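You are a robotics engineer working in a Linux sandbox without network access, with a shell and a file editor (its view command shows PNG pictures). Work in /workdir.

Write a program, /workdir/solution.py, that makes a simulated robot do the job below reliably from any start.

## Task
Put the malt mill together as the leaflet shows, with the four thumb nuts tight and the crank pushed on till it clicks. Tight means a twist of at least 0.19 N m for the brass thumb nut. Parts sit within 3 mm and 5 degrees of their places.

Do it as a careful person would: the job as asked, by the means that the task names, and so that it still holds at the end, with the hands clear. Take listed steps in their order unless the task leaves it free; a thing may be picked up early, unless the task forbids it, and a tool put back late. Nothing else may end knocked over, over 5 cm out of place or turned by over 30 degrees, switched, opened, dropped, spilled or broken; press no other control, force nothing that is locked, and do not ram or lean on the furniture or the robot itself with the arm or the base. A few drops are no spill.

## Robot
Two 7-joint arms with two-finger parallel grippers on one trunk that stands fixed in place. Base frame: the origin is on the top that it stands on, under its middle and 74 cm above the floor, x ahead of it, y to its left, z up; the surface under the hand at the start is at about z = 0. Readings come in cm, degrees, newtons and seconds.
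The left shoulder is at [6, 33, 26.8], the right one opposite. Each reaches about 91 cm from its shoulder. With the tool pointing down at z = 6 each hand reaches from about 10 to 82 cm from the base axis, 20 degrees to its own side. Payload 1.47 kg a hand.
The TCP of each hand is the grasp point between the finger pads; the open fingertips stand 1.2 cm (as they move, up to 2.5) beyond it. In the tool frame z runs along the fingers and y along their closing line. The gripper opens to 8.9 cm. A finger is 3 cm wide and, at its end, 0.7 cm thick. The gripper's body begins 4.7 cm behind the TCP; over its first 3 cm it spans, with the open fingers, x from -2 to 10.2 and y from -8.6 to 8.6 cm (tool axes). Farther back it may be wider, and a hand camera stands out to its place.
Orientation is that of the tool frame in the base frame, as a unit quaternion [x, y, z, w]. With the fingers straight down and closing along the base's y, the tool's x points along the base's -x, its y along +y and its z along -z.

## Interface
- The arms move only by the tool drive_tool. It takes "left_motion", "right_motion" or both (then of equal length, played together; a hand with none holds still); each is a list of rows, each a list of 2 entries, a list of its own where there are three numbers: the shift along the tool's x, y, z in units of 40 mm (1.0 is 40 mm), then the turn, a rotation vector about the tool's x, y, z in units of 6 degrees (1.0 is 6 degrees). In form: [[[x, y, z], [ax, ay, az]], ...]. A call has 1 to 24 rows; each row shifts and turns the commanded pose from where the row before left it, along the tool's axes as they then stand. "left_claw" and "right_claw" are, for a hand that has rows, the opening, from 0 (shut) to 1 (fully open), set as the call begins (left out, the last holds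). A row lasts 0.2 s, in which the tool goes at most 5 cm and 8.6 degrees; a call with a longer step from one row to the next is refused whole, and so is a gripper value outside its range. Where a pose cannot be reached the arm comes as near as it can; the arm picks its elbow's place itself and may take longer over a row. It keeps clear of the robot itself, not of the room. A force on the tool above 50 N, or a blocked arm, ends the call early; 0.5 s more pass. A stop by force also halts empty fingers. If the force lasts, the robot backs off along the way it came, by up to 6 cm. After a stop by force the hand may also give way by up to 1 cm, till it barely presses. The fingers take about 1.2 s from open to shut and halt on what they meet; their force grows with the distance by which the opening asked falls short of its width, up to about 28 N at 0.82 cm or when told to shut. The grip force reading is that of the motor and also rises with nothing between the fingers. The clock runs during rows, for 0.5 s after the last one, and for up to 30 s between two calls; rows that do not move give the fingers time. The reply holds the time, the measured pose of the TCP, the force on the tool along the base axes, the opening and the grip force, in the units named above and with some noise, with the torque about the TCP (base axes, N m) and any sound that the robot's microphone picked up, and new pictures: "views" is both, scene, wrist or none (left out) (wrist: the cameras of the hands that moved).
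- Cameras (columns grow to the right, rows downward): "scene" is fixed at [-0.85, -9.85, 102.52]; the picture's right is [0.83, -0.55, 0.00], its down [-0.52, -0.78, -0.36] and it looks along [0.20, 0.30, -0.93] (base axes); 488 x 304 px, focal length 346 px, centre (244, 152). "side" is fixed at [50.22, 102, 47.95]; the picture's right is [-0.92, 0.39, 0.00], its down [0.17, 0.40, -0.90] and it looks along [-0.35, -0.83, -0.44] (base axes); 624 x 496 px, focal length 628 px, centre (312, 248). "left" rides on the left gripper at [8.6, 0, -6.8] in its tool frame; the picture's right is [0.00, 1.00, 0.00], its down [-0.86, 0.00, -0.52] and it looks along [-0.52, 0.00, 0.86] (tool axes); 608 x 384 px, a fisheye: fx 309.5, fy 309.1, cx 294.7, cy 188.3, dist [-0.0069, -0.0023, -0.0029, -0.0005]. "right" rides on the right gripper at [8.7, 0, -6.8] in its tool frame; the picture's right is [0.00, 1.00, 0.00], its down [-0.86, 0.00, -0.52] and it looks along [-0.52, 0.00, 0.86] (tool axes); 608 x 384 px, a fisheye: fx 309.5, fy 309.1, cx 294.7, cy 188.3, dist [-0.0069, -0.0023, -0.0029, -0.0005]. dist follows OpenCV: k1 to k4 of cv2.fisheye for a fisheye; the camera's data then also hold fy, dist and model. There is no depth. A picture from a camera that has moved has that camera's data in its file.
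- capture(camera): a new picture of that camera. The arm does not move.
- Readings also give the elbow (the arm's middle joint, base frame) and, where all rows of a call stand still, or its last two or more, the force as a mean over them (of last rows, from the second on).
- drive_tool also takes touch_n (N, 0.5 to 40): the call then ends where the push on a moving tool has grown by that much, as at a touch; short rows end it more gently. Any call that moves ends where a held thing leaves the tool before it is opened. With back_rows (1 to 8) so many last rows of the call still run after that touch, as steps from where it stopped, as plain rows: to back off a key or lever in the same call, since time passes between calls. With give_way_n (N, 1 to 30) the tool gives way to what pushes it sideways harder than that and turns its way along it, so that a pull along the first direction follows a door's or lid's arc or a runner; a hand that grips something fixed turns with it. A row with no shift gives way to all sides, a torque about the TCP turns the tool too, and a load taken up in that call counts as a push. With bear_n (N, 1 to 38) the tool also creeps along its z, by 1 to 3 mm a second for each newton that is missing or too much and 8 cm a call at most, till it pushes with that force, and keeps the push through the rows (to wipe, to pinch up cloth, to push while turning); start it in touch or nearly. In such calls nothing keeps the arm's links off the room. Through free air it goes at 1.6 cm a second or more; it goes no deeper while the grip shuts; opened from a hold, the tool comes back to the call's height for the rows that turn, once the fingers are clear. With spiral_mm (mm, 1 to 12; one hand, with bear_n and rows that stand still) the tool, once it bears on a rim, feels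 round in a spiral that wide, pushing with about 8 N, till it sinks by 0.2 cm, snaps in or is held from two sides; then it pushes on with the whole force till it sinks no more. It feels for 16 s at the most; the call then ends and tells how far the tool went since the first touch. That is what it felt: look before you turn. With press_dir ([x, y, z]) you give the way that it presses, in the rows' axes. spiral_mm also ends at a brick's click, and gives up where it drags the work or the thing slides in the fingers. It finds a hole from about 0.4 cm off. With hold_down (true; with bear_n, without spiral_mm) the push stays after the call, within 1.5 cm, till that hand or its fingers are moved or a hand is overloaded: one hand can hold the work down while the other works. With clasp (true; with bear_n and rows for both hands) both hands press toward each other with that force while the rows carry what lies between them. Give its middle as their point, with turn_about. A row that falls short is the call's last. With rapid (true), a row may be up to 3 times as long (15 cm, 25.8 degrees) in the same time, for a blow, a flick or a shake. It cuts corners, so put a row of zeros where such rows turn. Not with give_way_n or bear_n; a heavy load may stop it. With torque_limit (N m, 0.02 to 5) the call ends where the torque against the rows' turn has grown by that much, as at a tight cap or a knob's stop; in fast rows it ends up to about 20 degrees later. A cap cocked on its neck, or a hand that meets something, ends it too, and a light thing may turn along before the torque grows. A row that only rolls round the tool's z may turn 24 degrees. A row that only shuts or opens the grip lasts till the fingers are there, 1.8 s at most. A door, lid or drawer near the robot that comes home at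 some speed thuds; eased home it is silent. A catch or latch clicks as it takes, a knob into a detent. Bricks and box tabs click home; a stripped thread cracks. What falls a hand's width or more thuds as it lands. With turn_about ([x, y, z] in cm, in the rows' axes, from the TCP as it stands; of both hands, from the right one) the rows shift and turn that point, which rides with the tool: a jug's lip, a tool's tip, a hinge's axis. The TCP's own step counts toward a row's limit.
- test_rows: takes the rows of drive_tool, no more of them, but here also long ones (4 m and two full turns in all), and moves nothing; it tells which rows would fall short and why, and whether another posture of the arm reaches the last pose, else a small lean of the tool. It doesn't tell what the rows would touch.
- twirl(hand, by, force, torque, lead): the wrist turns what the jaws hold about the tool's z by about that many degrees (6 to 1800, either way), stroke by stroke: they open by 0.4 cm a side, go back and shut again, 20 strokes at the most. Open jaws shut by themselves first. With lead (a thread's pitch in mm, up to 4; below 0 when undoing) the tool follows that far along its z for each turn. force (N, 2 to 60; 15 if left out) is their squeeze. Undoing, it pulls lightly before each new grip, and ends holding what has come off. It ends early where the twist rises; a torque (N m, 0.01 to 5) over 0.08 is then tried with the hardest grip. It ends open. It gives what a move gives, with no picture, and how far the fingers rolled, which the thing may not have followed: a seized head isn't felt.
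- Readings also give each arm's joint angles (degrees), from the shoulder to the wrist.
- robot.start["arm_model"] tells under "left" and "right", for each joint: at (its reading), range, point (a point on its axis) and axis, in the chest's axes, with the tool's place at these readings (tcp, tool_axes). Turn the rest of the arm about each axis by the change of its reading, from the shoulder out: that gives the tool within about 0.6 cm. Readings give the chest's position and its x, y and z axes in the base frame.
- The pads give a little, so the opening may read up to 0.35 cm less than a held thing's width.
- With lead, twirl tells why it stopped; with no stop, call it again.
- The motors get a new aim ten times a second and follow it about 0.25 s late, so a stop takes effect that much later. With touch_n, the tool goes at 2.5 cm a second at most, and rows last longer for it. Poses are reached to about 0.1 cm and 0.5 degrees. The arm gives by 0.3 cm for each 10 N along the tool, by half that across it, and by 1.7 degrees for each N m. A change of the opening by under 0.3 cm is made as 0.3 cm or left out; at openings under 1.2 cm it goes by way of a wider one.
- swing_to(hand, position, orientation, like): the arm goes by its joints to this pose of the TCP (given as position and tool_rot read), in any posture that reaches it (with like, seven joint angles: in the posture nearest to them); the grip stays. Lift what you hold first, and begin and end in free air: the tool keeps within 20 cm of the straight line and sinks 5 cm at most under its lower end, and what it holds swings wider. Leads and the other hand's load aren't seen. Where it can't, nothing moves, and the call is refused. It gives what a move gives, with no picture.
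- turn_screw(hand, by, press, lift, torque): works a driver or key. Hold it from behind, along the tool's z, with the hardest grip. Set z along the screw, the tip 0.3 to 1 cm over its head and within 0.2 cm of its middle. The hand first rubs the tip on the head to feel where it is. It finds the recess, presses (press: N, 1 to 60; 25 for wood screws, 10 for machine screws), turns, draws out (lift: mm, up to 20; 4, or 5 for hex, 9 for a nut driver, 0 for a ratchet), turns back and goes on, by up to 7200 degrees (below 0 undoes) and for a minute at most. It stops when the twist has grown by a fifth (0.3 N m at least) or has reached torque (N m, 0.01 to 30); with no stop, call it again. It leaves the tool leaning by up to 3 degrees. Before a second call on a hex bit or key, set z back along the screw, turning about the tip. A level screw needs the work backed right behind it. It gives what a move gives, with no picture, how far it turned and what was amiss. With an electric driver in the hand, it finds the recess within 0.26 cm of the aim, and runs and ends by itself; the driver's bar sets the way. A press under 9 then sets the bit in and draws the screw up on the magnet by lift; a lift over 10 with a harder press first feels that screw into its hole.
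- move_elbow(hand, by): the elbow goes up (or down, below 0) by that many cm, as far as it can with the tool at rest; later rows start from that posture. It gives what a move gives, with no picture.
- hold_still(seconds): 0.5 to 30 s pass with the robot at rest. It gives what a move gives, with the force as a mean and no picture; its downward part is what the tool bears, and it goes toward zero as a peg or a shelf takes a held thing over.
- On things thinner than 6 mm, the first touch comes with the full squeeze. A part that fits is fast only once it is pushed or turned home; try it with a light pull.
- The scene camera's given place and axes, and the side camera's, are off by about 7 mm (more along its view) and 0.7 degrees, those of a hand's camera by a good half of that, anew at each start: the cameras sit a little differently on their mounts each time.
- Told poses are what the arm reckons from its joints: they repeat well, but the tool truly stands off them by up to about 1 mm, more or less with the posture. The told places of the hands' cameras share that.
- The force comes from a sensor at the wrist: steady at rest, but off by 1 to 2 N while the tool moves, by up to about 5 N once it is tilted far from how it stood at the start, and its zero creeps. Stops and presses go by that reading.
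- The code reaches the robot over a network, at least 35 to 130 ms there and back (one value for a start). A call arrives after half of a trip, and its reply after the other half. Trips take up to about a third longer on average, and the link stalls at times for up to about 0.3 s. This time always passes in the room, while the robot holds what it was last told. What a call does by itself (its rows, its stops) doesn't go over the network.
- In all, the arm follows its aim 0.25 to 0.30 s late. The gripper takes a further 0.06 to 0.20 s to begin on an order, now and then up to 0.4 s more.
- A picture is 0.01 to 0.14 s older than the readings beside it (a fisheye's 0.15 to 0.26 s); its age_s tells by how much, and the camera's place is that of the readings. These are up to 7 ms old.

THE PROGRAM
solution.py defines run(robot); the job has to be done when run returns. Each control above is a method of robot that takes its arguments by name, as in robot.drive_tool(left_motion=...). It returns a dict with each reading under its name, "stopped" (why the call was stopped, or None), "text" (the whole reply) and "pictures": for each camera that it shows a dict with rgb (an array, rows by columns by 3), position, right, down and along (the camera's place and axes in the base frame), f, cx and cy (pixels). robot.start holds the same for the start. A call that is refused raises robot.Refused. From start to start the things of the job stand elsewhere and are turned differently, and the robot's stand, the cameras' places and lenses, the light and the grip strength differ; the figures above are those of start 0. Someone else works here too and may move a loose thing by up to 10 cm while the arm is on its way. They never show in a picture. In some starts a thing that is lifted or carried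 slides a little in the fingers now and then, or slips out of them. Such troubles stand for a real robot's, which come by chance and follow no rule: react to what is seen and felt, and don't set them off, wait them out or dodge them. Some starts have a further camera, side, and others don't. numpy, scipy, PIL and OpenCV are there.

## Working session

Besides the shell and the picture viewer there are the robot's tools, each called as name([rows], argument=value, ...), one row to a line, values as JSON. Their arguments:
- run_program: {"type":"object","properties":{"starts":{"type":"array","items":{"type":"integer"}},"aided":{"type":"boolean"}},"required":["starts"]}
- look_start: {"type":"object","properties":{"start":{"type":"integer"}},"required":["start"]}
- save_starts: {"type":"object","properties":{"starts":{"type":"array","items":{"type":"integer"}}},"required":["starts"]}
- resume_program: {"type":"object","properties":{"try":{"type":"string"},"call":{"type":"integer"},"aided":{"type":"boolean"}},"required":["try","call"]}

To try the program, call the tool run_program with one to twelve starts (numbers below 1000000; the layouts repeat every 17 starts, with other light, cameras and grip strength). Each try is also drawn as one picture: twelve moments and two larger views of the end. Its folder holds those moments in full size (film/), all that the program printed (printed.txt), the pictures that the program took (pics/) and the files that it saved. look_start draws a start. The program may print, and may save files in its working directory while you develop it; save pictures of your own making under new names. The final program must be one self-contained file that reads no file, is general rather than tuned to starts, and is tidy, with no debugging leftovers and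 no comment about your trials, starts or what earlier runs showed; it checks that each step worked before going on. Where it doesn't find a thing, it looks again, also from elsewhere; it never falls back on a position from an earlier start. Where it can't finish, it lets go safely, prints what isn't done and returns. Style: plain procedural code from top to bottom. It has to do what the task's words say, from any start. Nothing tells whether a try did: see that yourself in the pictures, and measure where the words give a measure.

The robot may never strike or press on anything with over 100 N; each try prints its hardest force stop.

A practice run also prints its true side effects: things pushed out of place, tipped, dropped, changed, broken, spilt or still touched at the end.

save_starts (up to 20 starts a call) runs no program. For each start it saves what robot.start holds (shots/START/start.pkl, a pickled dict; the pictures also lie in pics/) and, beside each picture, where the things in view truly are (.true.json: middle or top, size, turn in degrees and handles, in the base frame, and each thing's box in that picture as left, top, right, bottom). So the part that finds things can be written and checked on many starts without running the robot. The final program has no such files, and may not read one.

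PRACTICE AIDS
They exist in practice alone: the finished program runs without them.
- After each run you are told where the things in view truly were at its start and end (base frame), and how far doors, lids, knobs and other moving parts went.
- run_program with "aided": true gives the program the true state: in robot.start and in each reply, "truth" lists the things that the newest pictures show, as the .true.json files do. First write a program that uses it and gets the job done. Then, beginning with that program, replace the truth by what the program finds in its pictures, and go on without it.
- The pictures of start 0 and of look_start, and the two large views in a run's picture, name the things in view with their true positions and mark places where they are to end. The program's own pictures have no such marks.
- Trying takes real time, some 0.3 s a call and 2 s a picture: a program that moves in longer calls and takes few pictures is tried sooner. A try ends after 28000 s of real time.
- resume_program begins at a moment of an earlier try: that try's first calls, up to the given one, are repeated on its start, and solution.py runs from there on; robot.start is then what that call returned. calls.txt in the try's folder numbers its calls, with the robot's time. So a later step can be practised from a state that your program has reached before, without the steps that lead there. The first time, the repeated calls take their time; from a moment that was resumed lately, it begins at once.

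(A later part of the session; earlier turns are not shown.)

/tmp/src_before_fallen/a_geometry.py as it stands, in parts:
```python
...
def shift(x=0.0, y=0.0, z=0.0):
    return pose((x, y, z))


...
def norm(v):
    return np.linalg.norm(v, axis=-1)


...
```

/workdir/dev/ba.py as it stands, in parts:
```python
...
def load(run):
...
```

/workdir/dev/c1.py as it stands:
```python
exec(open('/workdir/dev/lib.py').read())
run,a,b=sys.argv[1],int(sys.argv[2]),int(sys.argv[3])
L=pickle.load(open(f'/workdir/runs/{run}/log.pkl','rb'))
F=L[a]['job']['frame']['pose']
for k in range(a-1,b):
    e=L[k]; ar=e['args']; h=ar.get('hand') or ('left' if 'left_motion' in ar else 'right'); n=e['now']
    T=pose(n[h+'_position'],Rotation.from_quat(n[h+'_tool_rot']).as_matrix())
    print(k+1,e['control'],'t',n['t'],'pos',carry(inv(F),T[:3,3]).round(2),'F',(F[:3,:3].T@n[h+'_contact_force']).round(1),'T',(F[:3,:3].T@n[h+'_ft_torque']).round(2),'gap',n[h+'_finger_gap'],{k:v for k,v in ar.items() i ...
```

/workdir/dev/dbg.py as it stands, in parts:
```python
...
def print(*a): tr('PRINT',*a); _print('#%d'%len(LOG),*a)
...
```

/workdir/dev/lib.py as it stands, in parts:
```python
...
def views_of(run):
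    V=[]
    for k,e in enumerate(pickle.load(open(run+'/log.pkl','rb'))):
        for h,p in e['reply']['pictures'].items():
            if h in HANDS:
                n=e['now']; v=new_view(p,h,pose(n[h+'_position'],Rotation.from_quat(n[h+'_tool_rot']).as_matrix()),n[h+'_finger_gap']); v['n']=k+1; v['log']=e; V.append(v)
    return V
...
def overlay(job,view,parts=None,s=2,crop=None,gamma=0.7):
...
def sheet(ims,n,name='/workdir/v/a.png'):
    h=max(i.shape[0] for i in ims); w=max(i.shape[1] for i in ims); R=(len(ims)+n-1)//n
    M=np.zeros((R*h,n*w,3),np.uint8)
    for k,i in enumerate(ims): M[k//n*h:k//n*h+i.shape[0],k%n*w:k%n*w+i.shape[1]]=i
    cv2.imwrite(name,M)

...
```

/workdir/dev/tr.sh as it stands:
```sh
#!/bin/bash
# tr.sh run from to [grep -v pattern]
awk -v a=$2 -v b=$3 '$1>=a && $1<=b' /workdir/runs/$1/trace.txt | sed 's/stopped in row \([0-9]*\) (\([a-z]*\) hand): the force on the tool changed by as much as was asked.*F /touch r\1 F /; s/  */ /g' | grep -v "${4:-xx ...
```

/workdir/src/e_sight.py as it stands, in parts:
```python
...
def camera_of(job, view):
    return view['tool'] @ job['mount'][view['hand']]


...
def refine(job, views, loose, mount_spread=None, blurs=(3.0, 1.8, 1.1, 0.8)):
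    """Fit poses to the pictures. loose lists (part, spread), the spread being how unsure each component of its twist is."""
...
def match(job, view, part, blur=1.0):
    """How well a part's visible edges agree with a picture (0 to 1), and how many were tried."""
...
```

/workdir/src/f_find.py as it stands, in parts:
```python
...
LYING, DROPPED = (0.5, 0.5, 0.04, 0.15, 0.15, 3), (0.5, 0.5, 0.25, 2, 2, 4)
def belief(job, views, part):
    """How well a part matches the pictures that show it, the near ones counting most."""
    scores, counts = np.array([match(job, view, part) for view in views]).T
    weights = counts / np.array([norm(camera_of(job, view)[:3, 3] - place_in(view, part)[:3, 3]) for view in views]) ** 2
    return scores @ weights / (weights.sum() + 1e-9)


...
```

```bash
cd /workdir; python3 dev/c1.py 019_start124 518 537 | cut -c1-130; python3 dev/c1.py 019_start124 559 572| cut -c1-130;  python3 dev/c1.py 019_start124 597 614| cut -c1-130; python3 dev/c1.py 019_start125 510 526| cut -c1-130;python3 dev/c1.py 019_start125 594 606| cut -c1-130; dev/tr.sh 019_start124 500 760 | grep frame
```

```text
518 drive_tool t 1118.7 pos [16.84  5.85 13.  ] F [ 1.3  1.8 -0.3] T [-0.17  0.02  0.13] gap 2.4 {'touch_n': 4}  stopped in row 8 
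519 drive_tool t 1119.5 pos [16.83  5.86 13.02] F [ 2.4  1.9 -1.5] T [-0.08 -0.02  0.19] gap 2.4 {}  
520 drive_tool t 1120.4 pos [16.72  5.85 12.97] F [ 4.3  2.1 -1.4] T [-0.11  0.09  0.31] gap 2.4 {}  
521 drive_tool t 1121.3 pos [16.65  5.88 12.97] F [ 4.6  2.3 -2.1] T [-0.06  0.04  0.35] gap 2.4 {}  
522 drive_tool t 1122.2 pos [16.63  5.87 12.93] F [ 6.5  2.7 -1.7] T [-0.1   0.05  0.32] gap 2.4 {}  
523 drive_tool t 1123.1 pos [16.61  5.92 12.96] F [ 7.5  2.1 -1.9] T [-0.07 -0.04  0.37] gap 2.4 {}  
524 drive_tool t 1124.0 pos [16.59  5.91 12.98] F [ 8.9  2.4 -1.9] T [-0.05 -0.06  0.35] gap 2.4 {}  
525 drive_tool t 1124.8 pos [16.47  5.95 13.01] F [10.4  2.7 -1.2] T [-0.09 -0.15  0.33] gap 2.4 {}  
526 drive_tool t 1125.7 pos [16.44  5.99 13.03] F [11.2  2.3 -0.3] T [-0.12 -0.14  0.42] gap 2.4 {}  
527 drive_tool t 1126.6 pos [16.4   6.   13.05] F [12.7  3.3 -0.6] T [-0.15 -0.15  0.5 ] gap 2.44 {}  
528 drive_tool t 1127.5 pos [16.28  6.06 13.06] F [13.7  3.4 -0.6] T [-0.18 -0.26  0.59] gap 2.44 {}  
529 drive_tool t 1128.4 pos [16.26  6.05 13.08] F [15.2  3.3  0.7] T [-0.21 -0.21  0.69] gap 2.44 {}  
530 drive_tool t 1129.3 pos [16.17  6.14 13.11] F [15.9  3.9  0.8] T [-0.27 -0.26  0.75] gap 2.48 {}  
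531 drive_tool t 1130.1 pos [16.03  6.18 13.15] F [16.2  4.8  0.2] T [-0.22 -0.3   0.72] gap 2.48 {}  
532 drive_tool t 1131.0 pos [16.01  6.18 13.16] F [17.7  5.   0.5] T [-0.22 -0.3   0.77] gap 2.52 {}  
533 drive_tool t 1131.9 pos [15.96  6.22 13.16] F [20.   4.8  0.5] T [-0.25 -0.3   0.78] gap 2.52 {}  
534 drive_tool t 1132.8 pos [15.89  6.28 13.16] F [21.4  4.4  0.5] T [-0.25 -0.29  0.78] gap 2.52 {}  
535 drive_tool t 1134.5 pos [16.09  6.13 13.14] F [12.4  4.1  1.3] T [-0.21 -0.22  0.46] gap 2.48 {}  
536 drive_tool t 1136.8 pos [16.59  5.82 13.  ] F [-1.2  2.9  0.4] T [-0.18  0.03 -0.12] gap 2.4 {'touch_n': 8}  
537 drive_tool t 1141.0 pos [20.24  5.86 13.07] F [-0.6  1.2 -0.7] T [-0.15 -0.14  0.06] gap 2.4 {}  
559 drive_tool t 1176.2 pos [16.66  5.84 12.79] F [ 2.8  1.6 -1.1] T [-0.16 -0.09  0.07] gap 2.4 {'touch_n': 4}  
560 drive_tool t 1177.1 pos [16.63  5.88 12.8 ] F [ 5.3  1.6 -1.6] T [-0.13 -0.11  0.18] gap 2.4 {}  
561 drive_tool t 1178.0 pos [16.59  5.95 12.82] F [ 6.6  1.7 -1.8] T [-0.11 -0.09  0.24] gap 2.4 {}  
562 drive_tool t 1178.8 pos [16.59  5.94 12.82] F [ 8.   2.  -1.7] T [-0.11 -0.1   0.23] gap 2.4 {}  
563 drive_tool t 1179.7 pos [16.54  5.95 12.82] F [10.1  2.5 -1.6] T [-0.14 -0.09  0.34] gap 2.4 {}  
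564 drive_tool t 1180.6 pos [16.5   5.97 12.84] F [10.7  2.3 -1.5] T [-0.15 -0.08  0.41] gap 2.4 {}  
565 drive_tool t 1181.5 pos [16.43  6.05 12.87] F [13.2  2.2 -1.3] T [-0.16 -0.05  0.58] gap 2.4 {}  
566 drive_tool t 1182.4 pos [16.41  6.05 12.87] F [14.   2.5 -0.3] T [-0.17 -0.06  0.61] gap 2.4 {}  
567 drive_tool t 1183.2 pos [16.3   6.1  12.89] F [15.4  2.9 -0.1] T [-0.19 -0.19  0.7 ] gap 2.44 {}  
568 drive_tool t 1184.1 pos [16.24  6.12 12.91] F [15.9  2.6 -0. ] T [-0.19 -0.27  0.78] gap 2.44 {}  
569 drive_tool t 1185.0 pos [16.1   6.16 12.91] F [16.7  2.4  0.2] T [-0.21 -0.27  0.77] gap 2.44 {} snap 
570 drive_tool t 1186.3 pos [16.21  6.09 12.93] F [10.4  2.7 -0.4] T [-0.2  -0.29  0.4 ] gap 2.44 {}  
571 drive_tool t 1188.6 pos [16.81  5.83 12.82] F [-3.1  1.6 -0.4] T [-0.23 -0.01 -0.2 ] gap 2.4 {'touch_n': 8}  
572 drive_tool t 1192.8 pos [20.52  5.89 12.93] F [-0.2  1.2 -1. ] T [-0.16 -0.08  0.04] gap 2.4 {} pop 
597 drive_tool t 1232.8 pos [16.94  5.81 12.87] F [2.2 2.3 0.3] T [-0.18  0.11  0.11] gap 2.4 {'touch_n': 4}  
598 drive_tool t 1233.7 pos [16.9   5.81 12.87] F [ 3.7  2.9 -0.4] T [-0.12  0.11  0.18] gap 2.4 {}  
599 drive_tool t 1234.6 pos [16.76  5.85 12.78] F [ 4.2  3.1 -1.4] T [-0.1   0.03  0.27] gap 2.4 {}  
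600 drive_tool t 1235.5 pos [16.74  5.83 12.8 ] F [ 4.6  3.7 -1.9] T [-0.05  0.02  0.26] gap 2.4 {}  
601 drive_tool t 1236.4 pos [16.69  5.83 12.75] F [ 6.8  3.1 -1.2] T [-0.1   0.01  0.26] gap 2.4 {}  
602 drive_tool t 1237.3 pos [16.68  5.82 12.77] F [ 8.4  3.1 -1.9] T [-0.06 -0.04  0.29] gap 2.4 {}  
603 drive_tool t 1238.2 pos [16.65  5.83 12.78] F [ 9.6  2.9 -1.9] T [-0.05 -0.08  0.31] gap 2.4 {}  
604 drive_tool t 1239.0 pos [16.58  5.86 12.79] F [11.5  3.1 -2.1] T [-0.04 -0.13  0.4 ] gap 2.4 {}  
605 drive_tool t 1239.9 pos [16.49  5.93 12.85] F [12.7  3.5 -0.8] T [-0.14 -0.18  0.49] gap 2.4 {}  
606 drive_tool t 1240.8 pos [16.46  5.93 12.86] F [13.4  3.9 -0.1] T [-0.16 -0.19  0.52] gap 2.44 {}  
607 drive_tool t 1241.7 pos [16.36  6.01 12.85] F [15.1  3.3  0.4] T [-0.2  -0.2   0.68] gap 2.44 {}  
608 drive_tool t 1242.6 pos [16.32  6.04 12.86] F [15.7  3.9  0.1] T [-0.16 -0.19  0.66] gap 2.44 {}  
609 drive_tool t 1243.4 pos [16.22  6.09 12.89] F [17.2  4.8  1.5] T [-0.26 -0.24  0.76] gap 2.44 {}  
610 drive_tool t 1244.3 pos [16.18  6.1  12.9 ] F [17.9  5.4  1.5] T [-0.22 -0.26  0.76] gap 2.48 {}  
611 drive_tool t 1245.2 pos [16.03  6.15 12.91] F [18.2  5.1  1.4] T [-0.22 -0.26  0.7 ] gap 2.48 {} snap 
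612 drive_tool t 1246.7 pos [16.21  6.01 12.89] F [11.6  4.6 -0.3] T [-0.16 -0.25  0.35] gap 2.44 {}  
613 drive_tool t 1249.0 pos [16.54  5.79 12.89] F [-4.4  4.  -0.9] T [-0.09 -0.15 -0.35] gap 2.4 {'touch_n': 8}  
614 drive_tool t 1253.3 pos [20.32  5.79 12.74] F [-0.4  1.1 -0.7] T [-0.15 -0.11  0.05] gap 2.4 {} pop 
510 drive_tool t 1016.8 pos [16.88  6.07 12.68] F [-0.6  0.5 -0.3] T [-0.    0.01 -0.12] gap 2.41 {'touch_n': 4}  stopped in row 8
511 drive_tool t 1017.7 pos [16.82  6.06 12.7 ] F [ 1.3  2.1 -0.7] T [ 0.07 -0.02 -0.09] gap 2.41 {}  
512 drive_tool t 1018.5 pos [16.71  6.08 12.67] F [ 2.2  2.5 -1. ] T [ 0.07  0.04 -0.04] gap 2.41 {}  
513 drive_tool t 1019.3 pos [16.68  6.08 12.65] F [ 4.4  2.3 -1. ] T [0.11 0.15 0.13] gap 2.41 {}  
514 drive_tool t 1020.2 pos [16.59  6.12 12.62] F [ 5.6  2.  -1.3] T [0.13 0.18 0.22] gap 2.41 {}  
515 drive_tool t 1021.0 pos [16.52  6.13 12.58] F [ 6.   2.7 -1.8] T [0.16 0.19 0.19] gap 2.41 {}  
516 drive_tool t 1021.8 pos [16.5   6.15 12.59] F [ 8.   1.6 -1. ] T [0.04 0.19 0.24] gap 2.41 {}  
517 drive_tool t 1022.7 pos [16.49  6.13 12.63] F [ 9.5  2.2 -1.6] T [0.13 0.16 0.23] gap 2.41 {}  
518 drive_tool t 1023.5 pos [16.43  6.15 12.61] F [11.4  2.  -1.2] T [0.1  0.15 0.26] gap 2.41 {}  
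519 drive_tool t 1024.3 pos [16.28  6.15 12.65] F [12.   2.  -1.7] T [0.13 0.04 0.32] gap 2.41 {}  
520 drive_tool t 1025.2 pos [16.25  6.2  12.63] F [13.3  1.5 -0.5] T [0.05 0.01 0.49] gap 2.41 {}  
521 drive_tool t 1026.0 pos [16.23  6.2  12.65] F [14.9  2.3 -0.3] T [ 0.07 -0.05  0.54] gap 2.41 {}  
522 drive_tool t 1026.8 pos [16.13  6.23 12.7 ] F [16.2  2.3 -0.6] T [ 0.09 -0.17  0.63] gap 2.41 {}  
523 drive_tool t 1027.7 pos [16.08  6.28 12.71] F [17.2  2.5 -0.4] T [ 0.09 -0.22  0.61] gap 2.45 {} snap 
524 drive_tool t 1029.1 pos [16.17  6.18 12.69] F [ 9.2  2.1 -0.5] T [ 0.08 -0.18  0.16] gap 2.41 {}  
525 drive_tool t 1031.3 pos [16.67  6.   12.66] F [-6.5  1.4 -1.1] T [ 0.11 -0.18 -0.58] gap 2.41 {'touch_n': 8}  
526 drive_tool t 1035.6 pos [20.62  6.03 12.67] F [ 0.2 -0.2 -1.4] T [ 0.08 -0.01 -0.02] gap 2.41 {} pop 
594 drive_tool t 1139.5 pos [16.62  5.84 12.77] F [ 1.5  0.5 -1.3] T [0.   0.04 0.09] gap 2.41 {'touch_n': 4}  stopped in row 8 (l
595 drive_tool t 1140.4 pos [16.63  5.81 12.78] F [ 3.4  1.8 -1.3] T [-0.    0.06  0.1 ] gap 2.41 {}  
596 drive_tool t 1141.2 pos [16.55  5.87 12.86] F [ 6.8  1.5 -2.5] T [0.1  0.02 0.21] gap 2.41 {}  
597 drive_tool t 1142.0 pos [16.54  5.88 12.91] F [ 9.3  2.5 -2.9] T [ 0.11 -0.06  0.24] gap 2.41 {}  
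598 drive_tool t 1142.9 pos [16.51  5.89 12.97] F [11.6  2.7 -2.6] T [0.16 0.01 0.31] gap 2.41 {}  
599 drive_tool t 1143.9 pos [16.37  5.9  12.96] F [12.   2.7 -3. ] T [ 0.2  -0.12  0.37] gap 2.41 {}  
600 drive_tool t 1144.8 pos [16.28  5.94 13.03] F [13.8  4.5 -3.2] T [ 0.21 -0.22  0.34] gap 2.41 {} snap 
601 drive_tool t 1146.0 pos [16.39  5.89 12.84] F [ 5.9  2.4 -2.4] T [ 0.11 -0.11  0.02] gap 2.41 {}  
602 drive_tool t 1148.0 pos [16.81  5.81 12.71] F [-0.4  0.6 -1.7] T [ 0.07 -0.03  0.04] gap 2.41 {'touch_n': 8}  stopped in row 7
603 drive_tool t 1149.2 pos [16.48  5.84 12.72] F [ 2.4  0.8 -2.4] T [ 0.11 -0.09  0.12] gap 2.41 {}  
604 drive_tool t 1150.2 pos [16.39  5.73 12.72] F [-0.3  0.2 -0.2] T [-0.04 -0.03  0.01] gap 3.53 {'left_claw': 0.3941441441441441
605 drive_tool t 1151.7 pos [18.16  5.71 19.58] F [-0.4 -0.1 -0.3] T [ 0.   -0.04 -0.01] gap 3.53 {}  
606 swing_to t 1153.6 pos [ 7.12 12.89 44.15] F [-0.  -0.2 -0.1] T [ 0.02  0.01 -0.01] gap 3.53 {'hand': 'left'}  
 512 1110 match sight_frame frame 0.57 90 [28.06 16.23 -0. ] -60.4
 514 1113 match sight_frame frame 0.75 332 [27.99 16.03 0.03] -59.3
 516 1115 match sight_frame frame 0.74 236 [28. 16.06 0.03] -59.5
 555 1169 match sight_frame frame 0.78 169 [27.68 16.35 0.03] -58.9
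 557 1173 match sight_frame frame 0.76 169 [27.82 16.26 0.06] -59.1
 591 1224 match sight_frame frame 0.57 94 [27.98 16.22 0.01] -60.1
 593 1227 match sight_frame frame 0.73 301 [28. 16.1 0.01] -59.5
 595 1229 match sight_frame frame 0.68 197 [27.98 16.06 -0.01] -59.6
 631 1280 match sight_frame frame 0.65 91 [28.2 16.14 0.02] -61.9
 633 1283 match sight_frame frame 0.74 313 [28.09 15.99 0.01] -60.5
 635 1285 match sight_frame frame 0.77 307 [28.15 16. 0.04] -60.9
 637 1287 match sight_frame frame 0.76 220 [28.16 15.99 0.02] -60.8
 675 1337 match sight_frame frame 0.60 88 [28.07 15.96 -0.01] -61.2
 677 1340 match sight_frame frame 0.68 296 [28.15 16.03 0.01] -60.7
 679 1343 match sight_frame frame 0.63 219 [28.13 15.99 -0. ] -60.9
 715 1392 match sight_frame frame 0.59 92 [28.32 16.06 -0.01] -62.8
 717 1394 match sight_frame frame 0.71 300 [28.22 15.95 0. ] -61.6
 719 1396 match sight_frame frame 0.66 233 [28.24 15.95 -0.02] -61.7
```

```bash
cd /workdir; dev/tr.sh 019_start121 325 375 ; echo; dev/tr.sh 019_start125 295 335; echo; dev/tr.sh 019_start122 623 645; for s in 121 122 124 125; do echo $s; grep -h "mount_part .* off" runs/019_start$s/trace.txt | awk '{printf "%s %s/%s | ", $5,$6,$7}'; echo; done
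```

```text
 334 552 match relocate nut 0.87 65 [16.07 9.44 0. ] 149.9
 334 552 plan plan_fitting nut [16.07 9.44] ('right', 20, 'pitch 0', array([26.6, 26.6])) 0.7s
 341 563 match take nut 0.74 61 [16.09 9.44 0.01] -60.0
 344 567 match take nut 0.08 60 [16.09 9.43 0.03] -60.0
 344 567 PRINT Mishap: the nut is not where it was
 347 572 identify 1 nut 0.87 [12.25 13.25 0. ] 0 0.7s
 353 579 identify 2 nut 0.70 [12.27 13.18 0.1 ] -0 0.7s
 353 579 plan plan_fitting nut [12.27 13.18] ('right', 21, 'pitch 0', array([26.6, 26.6])) 0.7s
 358 586 match take nut 0.73 60 [12.26 13.15 0.1 ] 0.3
 361 590 match take nut 0.77 60 [12.23 13.19 0.1 ] 0.1
 363 593 took nut right 2.52 27.90
 367 598 search nut 0.86 [-0.04 0.04 0.05 -0.09 -0.07 -0.02]
 367 598 match sight_frame frame 0.60 1091 [27.88 19.02 0.09] -40.9
 369 602 search nut 0.87 [-0.05 0.04 0.07 -0.13 -0.68 -0.02]
 369 602 match sight_frame frame 0.58 1041 [27.87 19. 0.09] -40.9
 371 605 STOP touch r7 F [0.5, 0.0, 0.7] T [0.01, 0.03, 0.02]
 371 605 inserted [ 0.04 0.01 -0.01 -0.04 -0.13 -0.1 ] F [0.38 0.32 0.7 ] T [0.01, 0.03, 0.02]
 374 608 match mount_part nut 0.74 61 off [-6.05 4.68 13.32 0.58 -1.19 60.07]
 374 608 STEP tighten (-6.0, -4.8)

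 295 476 search nut 0.83 [-0.08 0.14 0.13 0.11 0.3 0. ]
 295 476 match sight_frame frame 0.62 694 [28.13 14.01 -0.05] -59.7
 297 479 search nut 0.81 [-0.09 0.16 0.15 0.16 0.3 0.01]
 297 479 match sight_frame frame 0.59 677 [28.14 14.04 -0.03] -59.6
 299 482 STOP touch r7 F [-0.3, -0.1, 0.0] T [-0.05, -0.02, 0.03]
 299 482 inserted [ 0.11 -0.07 -0.01 -0.04 -0. 0.03] F [-0.07 -0.31 0. ] T [-0.05, -0.02, 0.03]
 302 486 match mount_part nut 0.73 60 off [ 5.93 -4.81 13.17 0.09 0.15 -60. ]
 302 486 STEP mount_part nut
 302 486 plan plan_fitting nut [39.83 26.72] ('left', 17, 'pitch 0', array([29.3, 21.6])) 0.6s
 307 495 match take nut 0.87 61 [39.81 26.9 0.04] 151.4
 310 499 match take nut 0.06 60 [39.82 26.9 0.04] 151.6
 310 499 PRINT Mishap: the nut is not where it was
 312 503 identify 1 nut 0.83 [40.49 32.18 0.13] 0 0.4s
 316 512 identify 2 nut 0.80 [40.42 32.34 0.84] -0 0.6s
 316 512 plan plan_fitting nut [40.42 32.34] ('left', 9, 'pitch 0', array([29.3, 21.6])) 0.4s
 319 516 match take nut 0.77 60 [40.21 32.74 0.84] -60.1
 322 520 match take nut 0.53 60 [40.21 32.74 0.79] -61.0
 324 523 took nut left 2.56 28.00
 328 528 search nut 0.84 [-0.58 0.01 0.79 -0.06 0.54 -0.02]
 328 528 match sight_frame frame 0.65 954 [27.97 13.94 0.12] -59.6
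 330 531 search nut 0.80 [-0.58 0.01 0.79 -0.08 0.53 -0.02]
 330 531 match sight_frame frame 0.64 887 [27.99 13.92 0.13] -59.5
 332 534 STOP touch r7 F [0.1, -0.2, 0.3] T [0.02, -0.02, -0.07]
 332 534 inserted [ 0.06 0.08 -0.08 0.1 -0.56 -0.2 ] F [ 0.22 -0.01 0.3 ] T [0.02, -0.02, -0.07]
 335 538 match mount_part nut 0.80 60 off [ -6. 4.84 13.13 -0.19 0.53 -30. ]
 335 538 STEP tighten (-6.0, -4.8)

 623 1223 text: heard: pop
 623 1223 PRINT Mishap: the crank has not clicked home
 629 1235 plan plan_fitting crank [35.71 6.38] ('right', 32, 'pitch 25', array([30.1, 5.8])) 0.1s
 632 1238 match take crank 0.70 165 [35.82 6.33 1.08] -92.9
 635 1241 match take crank 0.69 161 [35.77 6.31 1.1 ] -92.6
 636 1244 STOP touch r6 F [-0.6, 0.8, 0.7] T [-0.17, -0.13, -0.06]
 636 1244 PRINT Mishap: the fingers cannot get round the crank
 638 1246 plan plan_fitting crank [35.77 6.31] ('right', 33, 'pitch 15', array([30.1, 5.8])) 0.1s
 641 1253 match take crank 0.56 173 [35.8 6.44 1.13] -93.3
 644 1257 match take crank 0.59 151 [35.78 6.47 1.13] -93.2
121
block 0.75/230 | block 0.72/192 | idler 0.67/148 | drive 0.75/127 | bar 0.77/195 | bar 0.77/202 | nut 0.73/61 | nut 0.82/60 | nut 0.70/61 | nut 0.74/61 | hopper 0.72/536 | 
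122
block 0.79/165 | block 0.70/171 | idler 0.65/138 | drive 0.56/123 | bar 0.75/199 | bar 0.75/178 | nut 0.71/61 | nut 0.70/61 | nut 0.79/61 | nut 0.84/60 | hopper 0.78/566 | 
124
block 0.77/170 | block 0.72/180 | idler 0.77/140 | drive 0.59/132 | bar 0.79/213 | bar 0.71/202 | nut 0.69/61 | nut 0.70/60 | nut 0.80/60 | nut 0.73/61 | hopper 0.74/579 | 
125
block 0.74/168 | block 0.76/172 | idler 0.66/146 | drive 0.74/134 | bar 0.78/211 | bar 0.75/214 | nut 0.68/60 | nut 0.69/60 | nut 0.73/60 | nut 0.80/60 | hopper 0.72/537 | 
```

```bash
cd /workdir; for s in 121 122 124 125; do echo $s; grep -h "inserted\|REFUSED\|text: [^fs]\|test:\|path" runs/019_start$s/trace.txt | sed 's/  */ /g; s/ T \[.*//' | cut -c1-110 | head -22; done
```

```text
121
 93 174 inserted [-0.05 0. 0. 0.18 0.06 -0.1 ] F [ 0.84 -0.19 -3. ]
 115 211 text: the left tool went since the first touch: [0.06, -0.04, -2.9]
 115 211 inserted [-0.17 -0.1 -0.16 -1.88 -0.28 1.02] F [ 0.51 0.33 -2.1 ]
 137 247 inserted [ 0.03 0.03 0.11 0.02 0.36 -0.06] F [ 0.49 -0.06 -5.2 ]
 159 283 inserted [-0.02 -0.04 -0.01 0.35 -0.21 -0.1 ] F [-1.54 -0.95 -4.61]
 181 315 inserted [ 0.03 0.08 1.16 -0.27 -0.23 -0.12] F [ 0.35 -0.1 -0.4 ]
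 204 349 inserted [-0.02 0.06 1.05 0.26 0.1 0.36] F [-0.83 -4.06 0.79]
 230 409 text: the right tool went since the first touch: [-0.12, -0.18, -0.03]
 230 409 inserted [ 0.2 -0.17 -0.06 0.01 1.47 -3.16] F [-1.83 -0.55 4.59]
 251 439 inserted [ 0.03 0.05 0.11 -0.23 -0.12 0.22] F [ 0.05 -0.36 0.9 ]
 302 512 text: the right tool went since the first touch: [-0.09, -0.06, -1.14]
 302 512 inserted [ 0.18 0.02 0. -0.08 -0.55 0.19] F [ 0.12 -0.29 0.3 ]
 371 605 inserted [ 0.04 0.01 -0.01 -0.04 -0.13 -0.1 ] F [0.38 0.32 0.7 ]
 527 1067 inserted [-0.02 0.03 0.14 0.05 -0.06 0.09] F [ 0.27 -0.16 -0.2 ]
 549 1096 inserted [ 0.22 0.03 0.15 0. -0.02 -0.08] F [ 1.55 -0.15 -0.9 ]
 560 1105 text: heard: snap
122
 76 156 path right 3.00 None 1.1s
 76 156 path right 1.80 3 0.0s
 122 231 inserted [-0.01 0.11 0.04 0.14 0.12 -0.12] F [ 0.26 -0.14 -3.6 ]
 143 263 inserted [ 0.01 0.01 0. -0.13 0.02 -0.11] F [ 0.11 1.41 -3.91]
 165 300 inserted [-0.04 0.03 0.15 0.12 0.3 0.14] F [-0.39 -0.1 -5. ]
 188 340 inserted [ 0.03 0.01 0.03 0.21 -0.24 0.04] F [ 0.47 -1.18 -3.9 ]
 211 376 inserted [-0.01 0.01 1.09 -0.23 -0.18 0.1 ] F [-0.45 -1.01 -0.49]
 235 416 inserted [-0.06 0.05 1.15 0.06 -0.18 0.02] F [ 0.4 -0.11 -1.1 ]
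 261 459 inserted [ 0.03 -0.08 0.07 0.05 0.13 -0.28] F [ 0.13 -3.64 1.48]
 281 487 inserted [ 0.05 0. 0.13 -0.2 -0.15 0.02] F [ 0.19 -0.68 0.4 ]
 303 522 inserted [ 0.04 0.1 0.14 0.02 0.03 -0.59] F [-0.35 0.2 0.5 ]
 323 549 inserted [0.06 0. 0.07 0.07 0.04 0.29] F [ 0.08 -0.27 0.1 ]
 478 1015 inserted [-0.04 -0.03 0.05 -0.11 0.17 -0.12] F [ 0.09 -0.05 -1.2 ]
 499 1048 inserted [ 0.11 0.03 -0.05 -0.05 -0.16 0.16] F [ 0.46 0.2 -0.8 ]
 509 1056 text: heard: snap
 512 1064 text: heard: pop
 534 1099 inserted [ 0.15 0. 0.03 -0.39 0.15 0.27] F [ 0.67 -0.03 -0. ]
 544 1107 text: heard: snap
 547 1115 text: heard: pop
 569 1151 inserted [ 0.13 -0.01 0.04 -0.34 -0.29 0.33] F [ 2.26 -0.48 -0.58]
 583 1163 text: heard: snap
 586 1171 text: heard: pop
124
 87 180 inserted [-0.07 0. 0.06 0.01 0.22 0.12] F [0.72 0.04 1.8 ]
 109 218 inserted [-0.11 0.06 -0.06 0.27 0.32 0.05] F [ 0.45 2.15 -2.92]
 132 256 inserted [-0.02 0.02 0.06 0.03 0.23 0.15] F [ 0.03 0.21 -4.7 ]
 155 294 inserted [ 0.11 -0. 0.01 -0.13 -0.2 0.08] F [ 0.08 -2.02 -4.6 ]
 176 328 inserted [ 0.06 0.08 1.12 -0.01 0.21 -0.25] F [ 0.44 0.55 -0.3 ]
 200 364 inserted [-0.04 0.05 1.15 0.25 0.11 0.06] F [1.94 0.13 0.4 ]
 225 404 inserted [ 0.02 0.01 0.1 -0.21 0.4 -0.42] F [0.32 0.74 0.39]
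 229 409 path right 1.80 3 0.3s
 247 441 inserted [ 0. 0.04 0.09 -0.14 -0.08 -0.06] F [0.13 0.62 0.3 ]
 296 506 text: the left tool went since the first touch: [-0.03, 0.05, -0.97]
 296 506 inserted [ 0.1 0.03 0.04 0.26 -0.31 -0.13] F [0.63 0.67 0.8 ]
 341 562 inserted [ 0. -0.01 0.05 0. -0.19 0.02] F [0.03 0.45 1. ]
 496 1086 inserted [-0.02 0.01 0.08 -0.07 -0.06 -0.2 ] F [ 0.14 0.61 -1.2 ]
 518 1119 inserted [ 0.02 0.06 0.09 -0.18 0.3 0.12] F [ 1.29 1.79 -0.31]
 559 1176 inserted [ 0.1 -0.02 0.05 -0.14 0.04 0.02] F [ 2.81 1.58 -1.1 ]
 569 1185 text: heard: snap
 572 1193 text: heard: pop
 597 1233 inserted [ 0.01 0.04 0.08 -0.05 0.38 -0.09] F [2.17 2.32 0.3 ]
 611 1245 text: heard: snap
 614 1253 text: heard: pop
 639 1291 inserted [ 0.05 0.03 0.05 -0.21 0.11 -0.15] F [ 0.62 1.94 -0.2 ]
 681 1346 inserted [ 0.01 0.09 0.09 -0.3 0.33 0.11] F [ 2.53 1.45 -0.3 ]
125
 99 181 path right 3.00 5 1.1s
 120 216 inserted [ 0.01 0.04 -0.04 0.26 0.12 -0.04] F [ 0.43 0.33 -2. ]
 140 250 inserted [ 0.07 -0.01 -0.1 0.03 -0.13 -0.46] F [-1.27 0.4 0.8 ]
 161 279 inserted [-0.07 0.01 0.15 0.03 0.49 0.18] F [-0.63 -0.2 -5.1 ]
 182 308 inserted [ 0.02 -0.05 0.02 -0.01 -0.08 0.36] F [ 1.25 1.38 -2.99]
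 204 340 inserted [-0. 0.06 1.18 0.15 -0.04 0.1 ] F [ 0.07 -0.27 -0.3 ]
 231 380 inserted [-0.04 0.02 1.1 0.25 0.44 -0.19] F [ 0.11 -3.55 1. ]
 257 424 inserted [-0.02 0.03 0.08 -0.14 0.05 0.34] F [ 0.07 -0.27 0.2 ]
 278 453 inserted [ 0.06 0. 0.06 0.18 -0.17 0.01] F [-0.07 -0.31 0.4 ]
 299 482 inserted [ 0.11 -0.07 -0.01 -0.04 -0. 0.03] F [-0.07 -0.31 0. ]
 332 534 inserted [ 0.06 0.08 -0.08 0.1 -0.56 -0.2 ] F [ 0.22 -0.01 0.3 ]
 487 982 inserted [ 0.06 -0.06 0.1 -0.21 0.14 0.13] F [-0.24 0.38 -0.3 ]
 510 1017 inserted [ 0.52 0.04 -0.02 0.17 -0.08 0.09] F [-0.64 0.49 -0.3 ]
 523 1028 text: heard: snap
 526 1036 text: heard: pop
 551 1073 inserted [-0.03 0.11 0.07 0.16 0.01 0.27] F [ 2.92 -0.75 -1.89]
 561 1081 text: heard: snap
 564 1089 text: heard: pop
 594 1140 inserted [0.12 0.03 0.09 0.04 0.08 0.09] F [ 1.55 0.51 -1.3 ]
 600 1145 text: heard: snap
```

```bash
cd /workdir; python3 - <<'EOF'
exec(open('/workdir/dev/lib.py').read())
V=views_of('/workdir/runs/019_start125'); L=pickle.load(open('/workdir/runs/019_start125/log.pkl','rb'))
vs=[v for v in V if 312<v['n']<=316]; job=L[316]['job']
part=min([p for p in job['parts'] if p['kind']=='nut'],key=lambda p:norm(p['pose'][:2,3]-(40,32)))
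print(part['pose'][:3,3]); ims=[]
for v in vs: print(v['n'],camera_of(job,v)[:3,3],match(job,v,part)); ims.append(overlay(job,v,[part],s=5,crop=15))
part['pose']=shift(40.5,32.2,0)
refine(job,vs,[(part,DROPPED)]); print(part['pose'][:3,3],belief(job,vs,part))
for v in vs: ims.append(overlay(job,v,[part],s=5,crop=15))
part['pose']=shift(40.5,32.2,0)
refine(job,vs,[(part,LYING)]); print(part['pose'][:3,3],belief(job,vs,part))
for v in vs: ims.append(overlay(job,v,[part],s=5,crop=15))
sheet(ims,2)
EOF
```

```text
[40.424 32.341  0.845]
314 [40.329 31.112 23.476] (np.float64(0.7880177097265721), 54)
316 [40.594 33.252 23.478] (np.float64(0.8210122100415556), 52)
[40.425 32.337  0.846] 0.8044378681590745
[40.419 32.329  0.024] 0.6169100343209939
```

View /workdir/v/a.png

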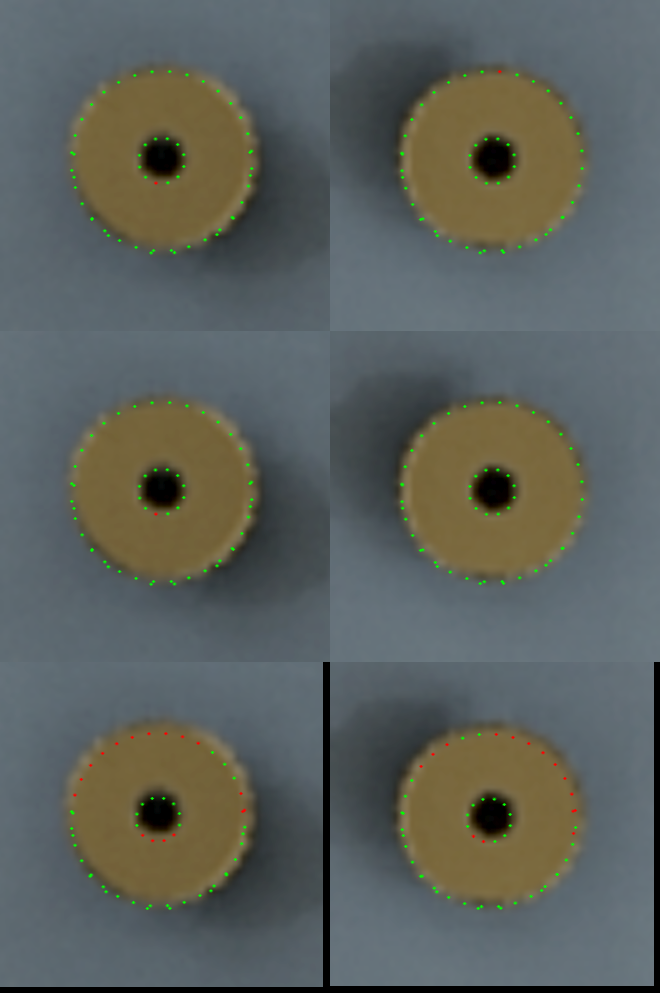

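```bash
cd /workdir; grep -n "STEP" runs/019_start124/trace.txt | sed 's/  */ /g' | tr '\n' ';'; echo; sed -n 495,505p runs/019_start124/calls.txt; python3 dev/c1.py 019_start124 497 501 | cut -c1-100; grep -n "resume" -A12 dev/dbg_old.py | head -50
```

```text
1: 0 0 STEP survey ;14: 25 55 STEP set_up_frame ;27: 69 152 STEP mount_part block;39: 90 185 STEP mount_part block;51: 112 221 STEP mount_part idler;63: 135 260 STEP mount_part drive;75: 158 298 STEP mount_part bar;87: 179 331 STEP press_bar (-6.0, 0);90: 183 339 STEP mount_part bar;101: 203 368 STEP press_bar (6.0, 0);104: 207 375 STEP mount_part nut;119: 228 408 STEP mount_part nut;134: 250 445 STEP mount_part nut;156: 299 510 STEP mount_part nut;174: 344 566 STEP tighten (-6.0, -4.8);189: 378 678 STEP tighten (6.0, 4.8);204: 411 783 STEP tighten (6.0, -4.8);225: 446 954 STEP tighten (-6.0, 4.8);240: 479 1060 STEP mount_part hopper;252: 499 1090 STEP mount_crank ;
495 1083.8 s drive_tool
496 1086.1 s drive_tool
497 1087.4 s drive_tool
498 1088.8 s drive_tool
499 1089.7 s drive_tool
500 1092.2 s swing_to
501 1094.4 s swing_to
502 1095.5 s drive_tool
503 1098.4 s swing_to
504 1099.3 s drive_tool
505 1099.4 s test_rows
497 drive_tool t 1087.4 pos [-0.04  6.26 23.67] F [ 0.4  0.  -0.3] T [-0.01  0.05 -0.  ] gap 1.4 {'l
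498 drive_tool t 1088.8 pos [-0.08  6.34 30.68] F [ 0.3 -0.2  0.1] T [ 0.02  0.07 -0.  ] gap 1.4 {} 
499 drive_tool t 1089.7 pos [-0.07  6.33 30.64] F [ 0.3 -0.3  0. ] T [ 0.04  0.06 -0.  ] gap 1.4 {'v
500 swing_to t 1092.2 pos [-20.12  26.49  31.43] F [ 0.5 -0.1  0. ] T [ 0.02  0.08 -0.01] gap 1.4 {'
501 swing_to t 1094.4 pos [-53.22  23.63  32.39] F [ 0.3 -0.2  0.2] T [ 0.01  0.05 -0.  ] gap 1.4 {'
47:def resumed_job(robot,run,n):
48-    import glob
49-    L=pickle.load(open(glob.glob(f'/workdir/runs/{run}_*/log.pkl')[0] if '_' not in run else f'/workdir/runs/{run}/log.pkl','rb'))
50-    job=L[n]['job'] if n<len(L) else pickle.load(open(f'/workdir/runs/{run}/job.pkl','rb'))
51-    job.update(robot=robot,now=robot.start,frame=job['parts'][0])
52-    return job
53-def dump():
54-    pickle.dump(LOG,open('log.pkl','wb'))
55-    if JOB: pickle.dump({k:v for k,v in JOB['job'].items() if k not in ('robot','now')},open('job.pkl','wb'))
56-def rel(job,part):
57-    T=tool(job,part['hand'])@part['in hand']
58-    return (inv(job['frame']['pose'])@T)[:3,3]
59-MATEND=[62,62,67,62,62,62,67,67,67,57,57,62,62,62,67,56.5,62]
--
65:def resumed_job(robot,run,n):
66-    L=pickle.load(open(f'/workdir/runs/{run}/log.pkl','rb'))
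67-    job=L[n]['job'] if n<len(L) else pickle.load(open(f'/workdir/runs/{run}/job.pkl','rb'))
68-    job.update(robot=robot,now=robot.start,frame=job['parts'][0]); job.setdefault('mat end',62); job.setdefault('work place',job['frame']['pose'])
69-    return job
```

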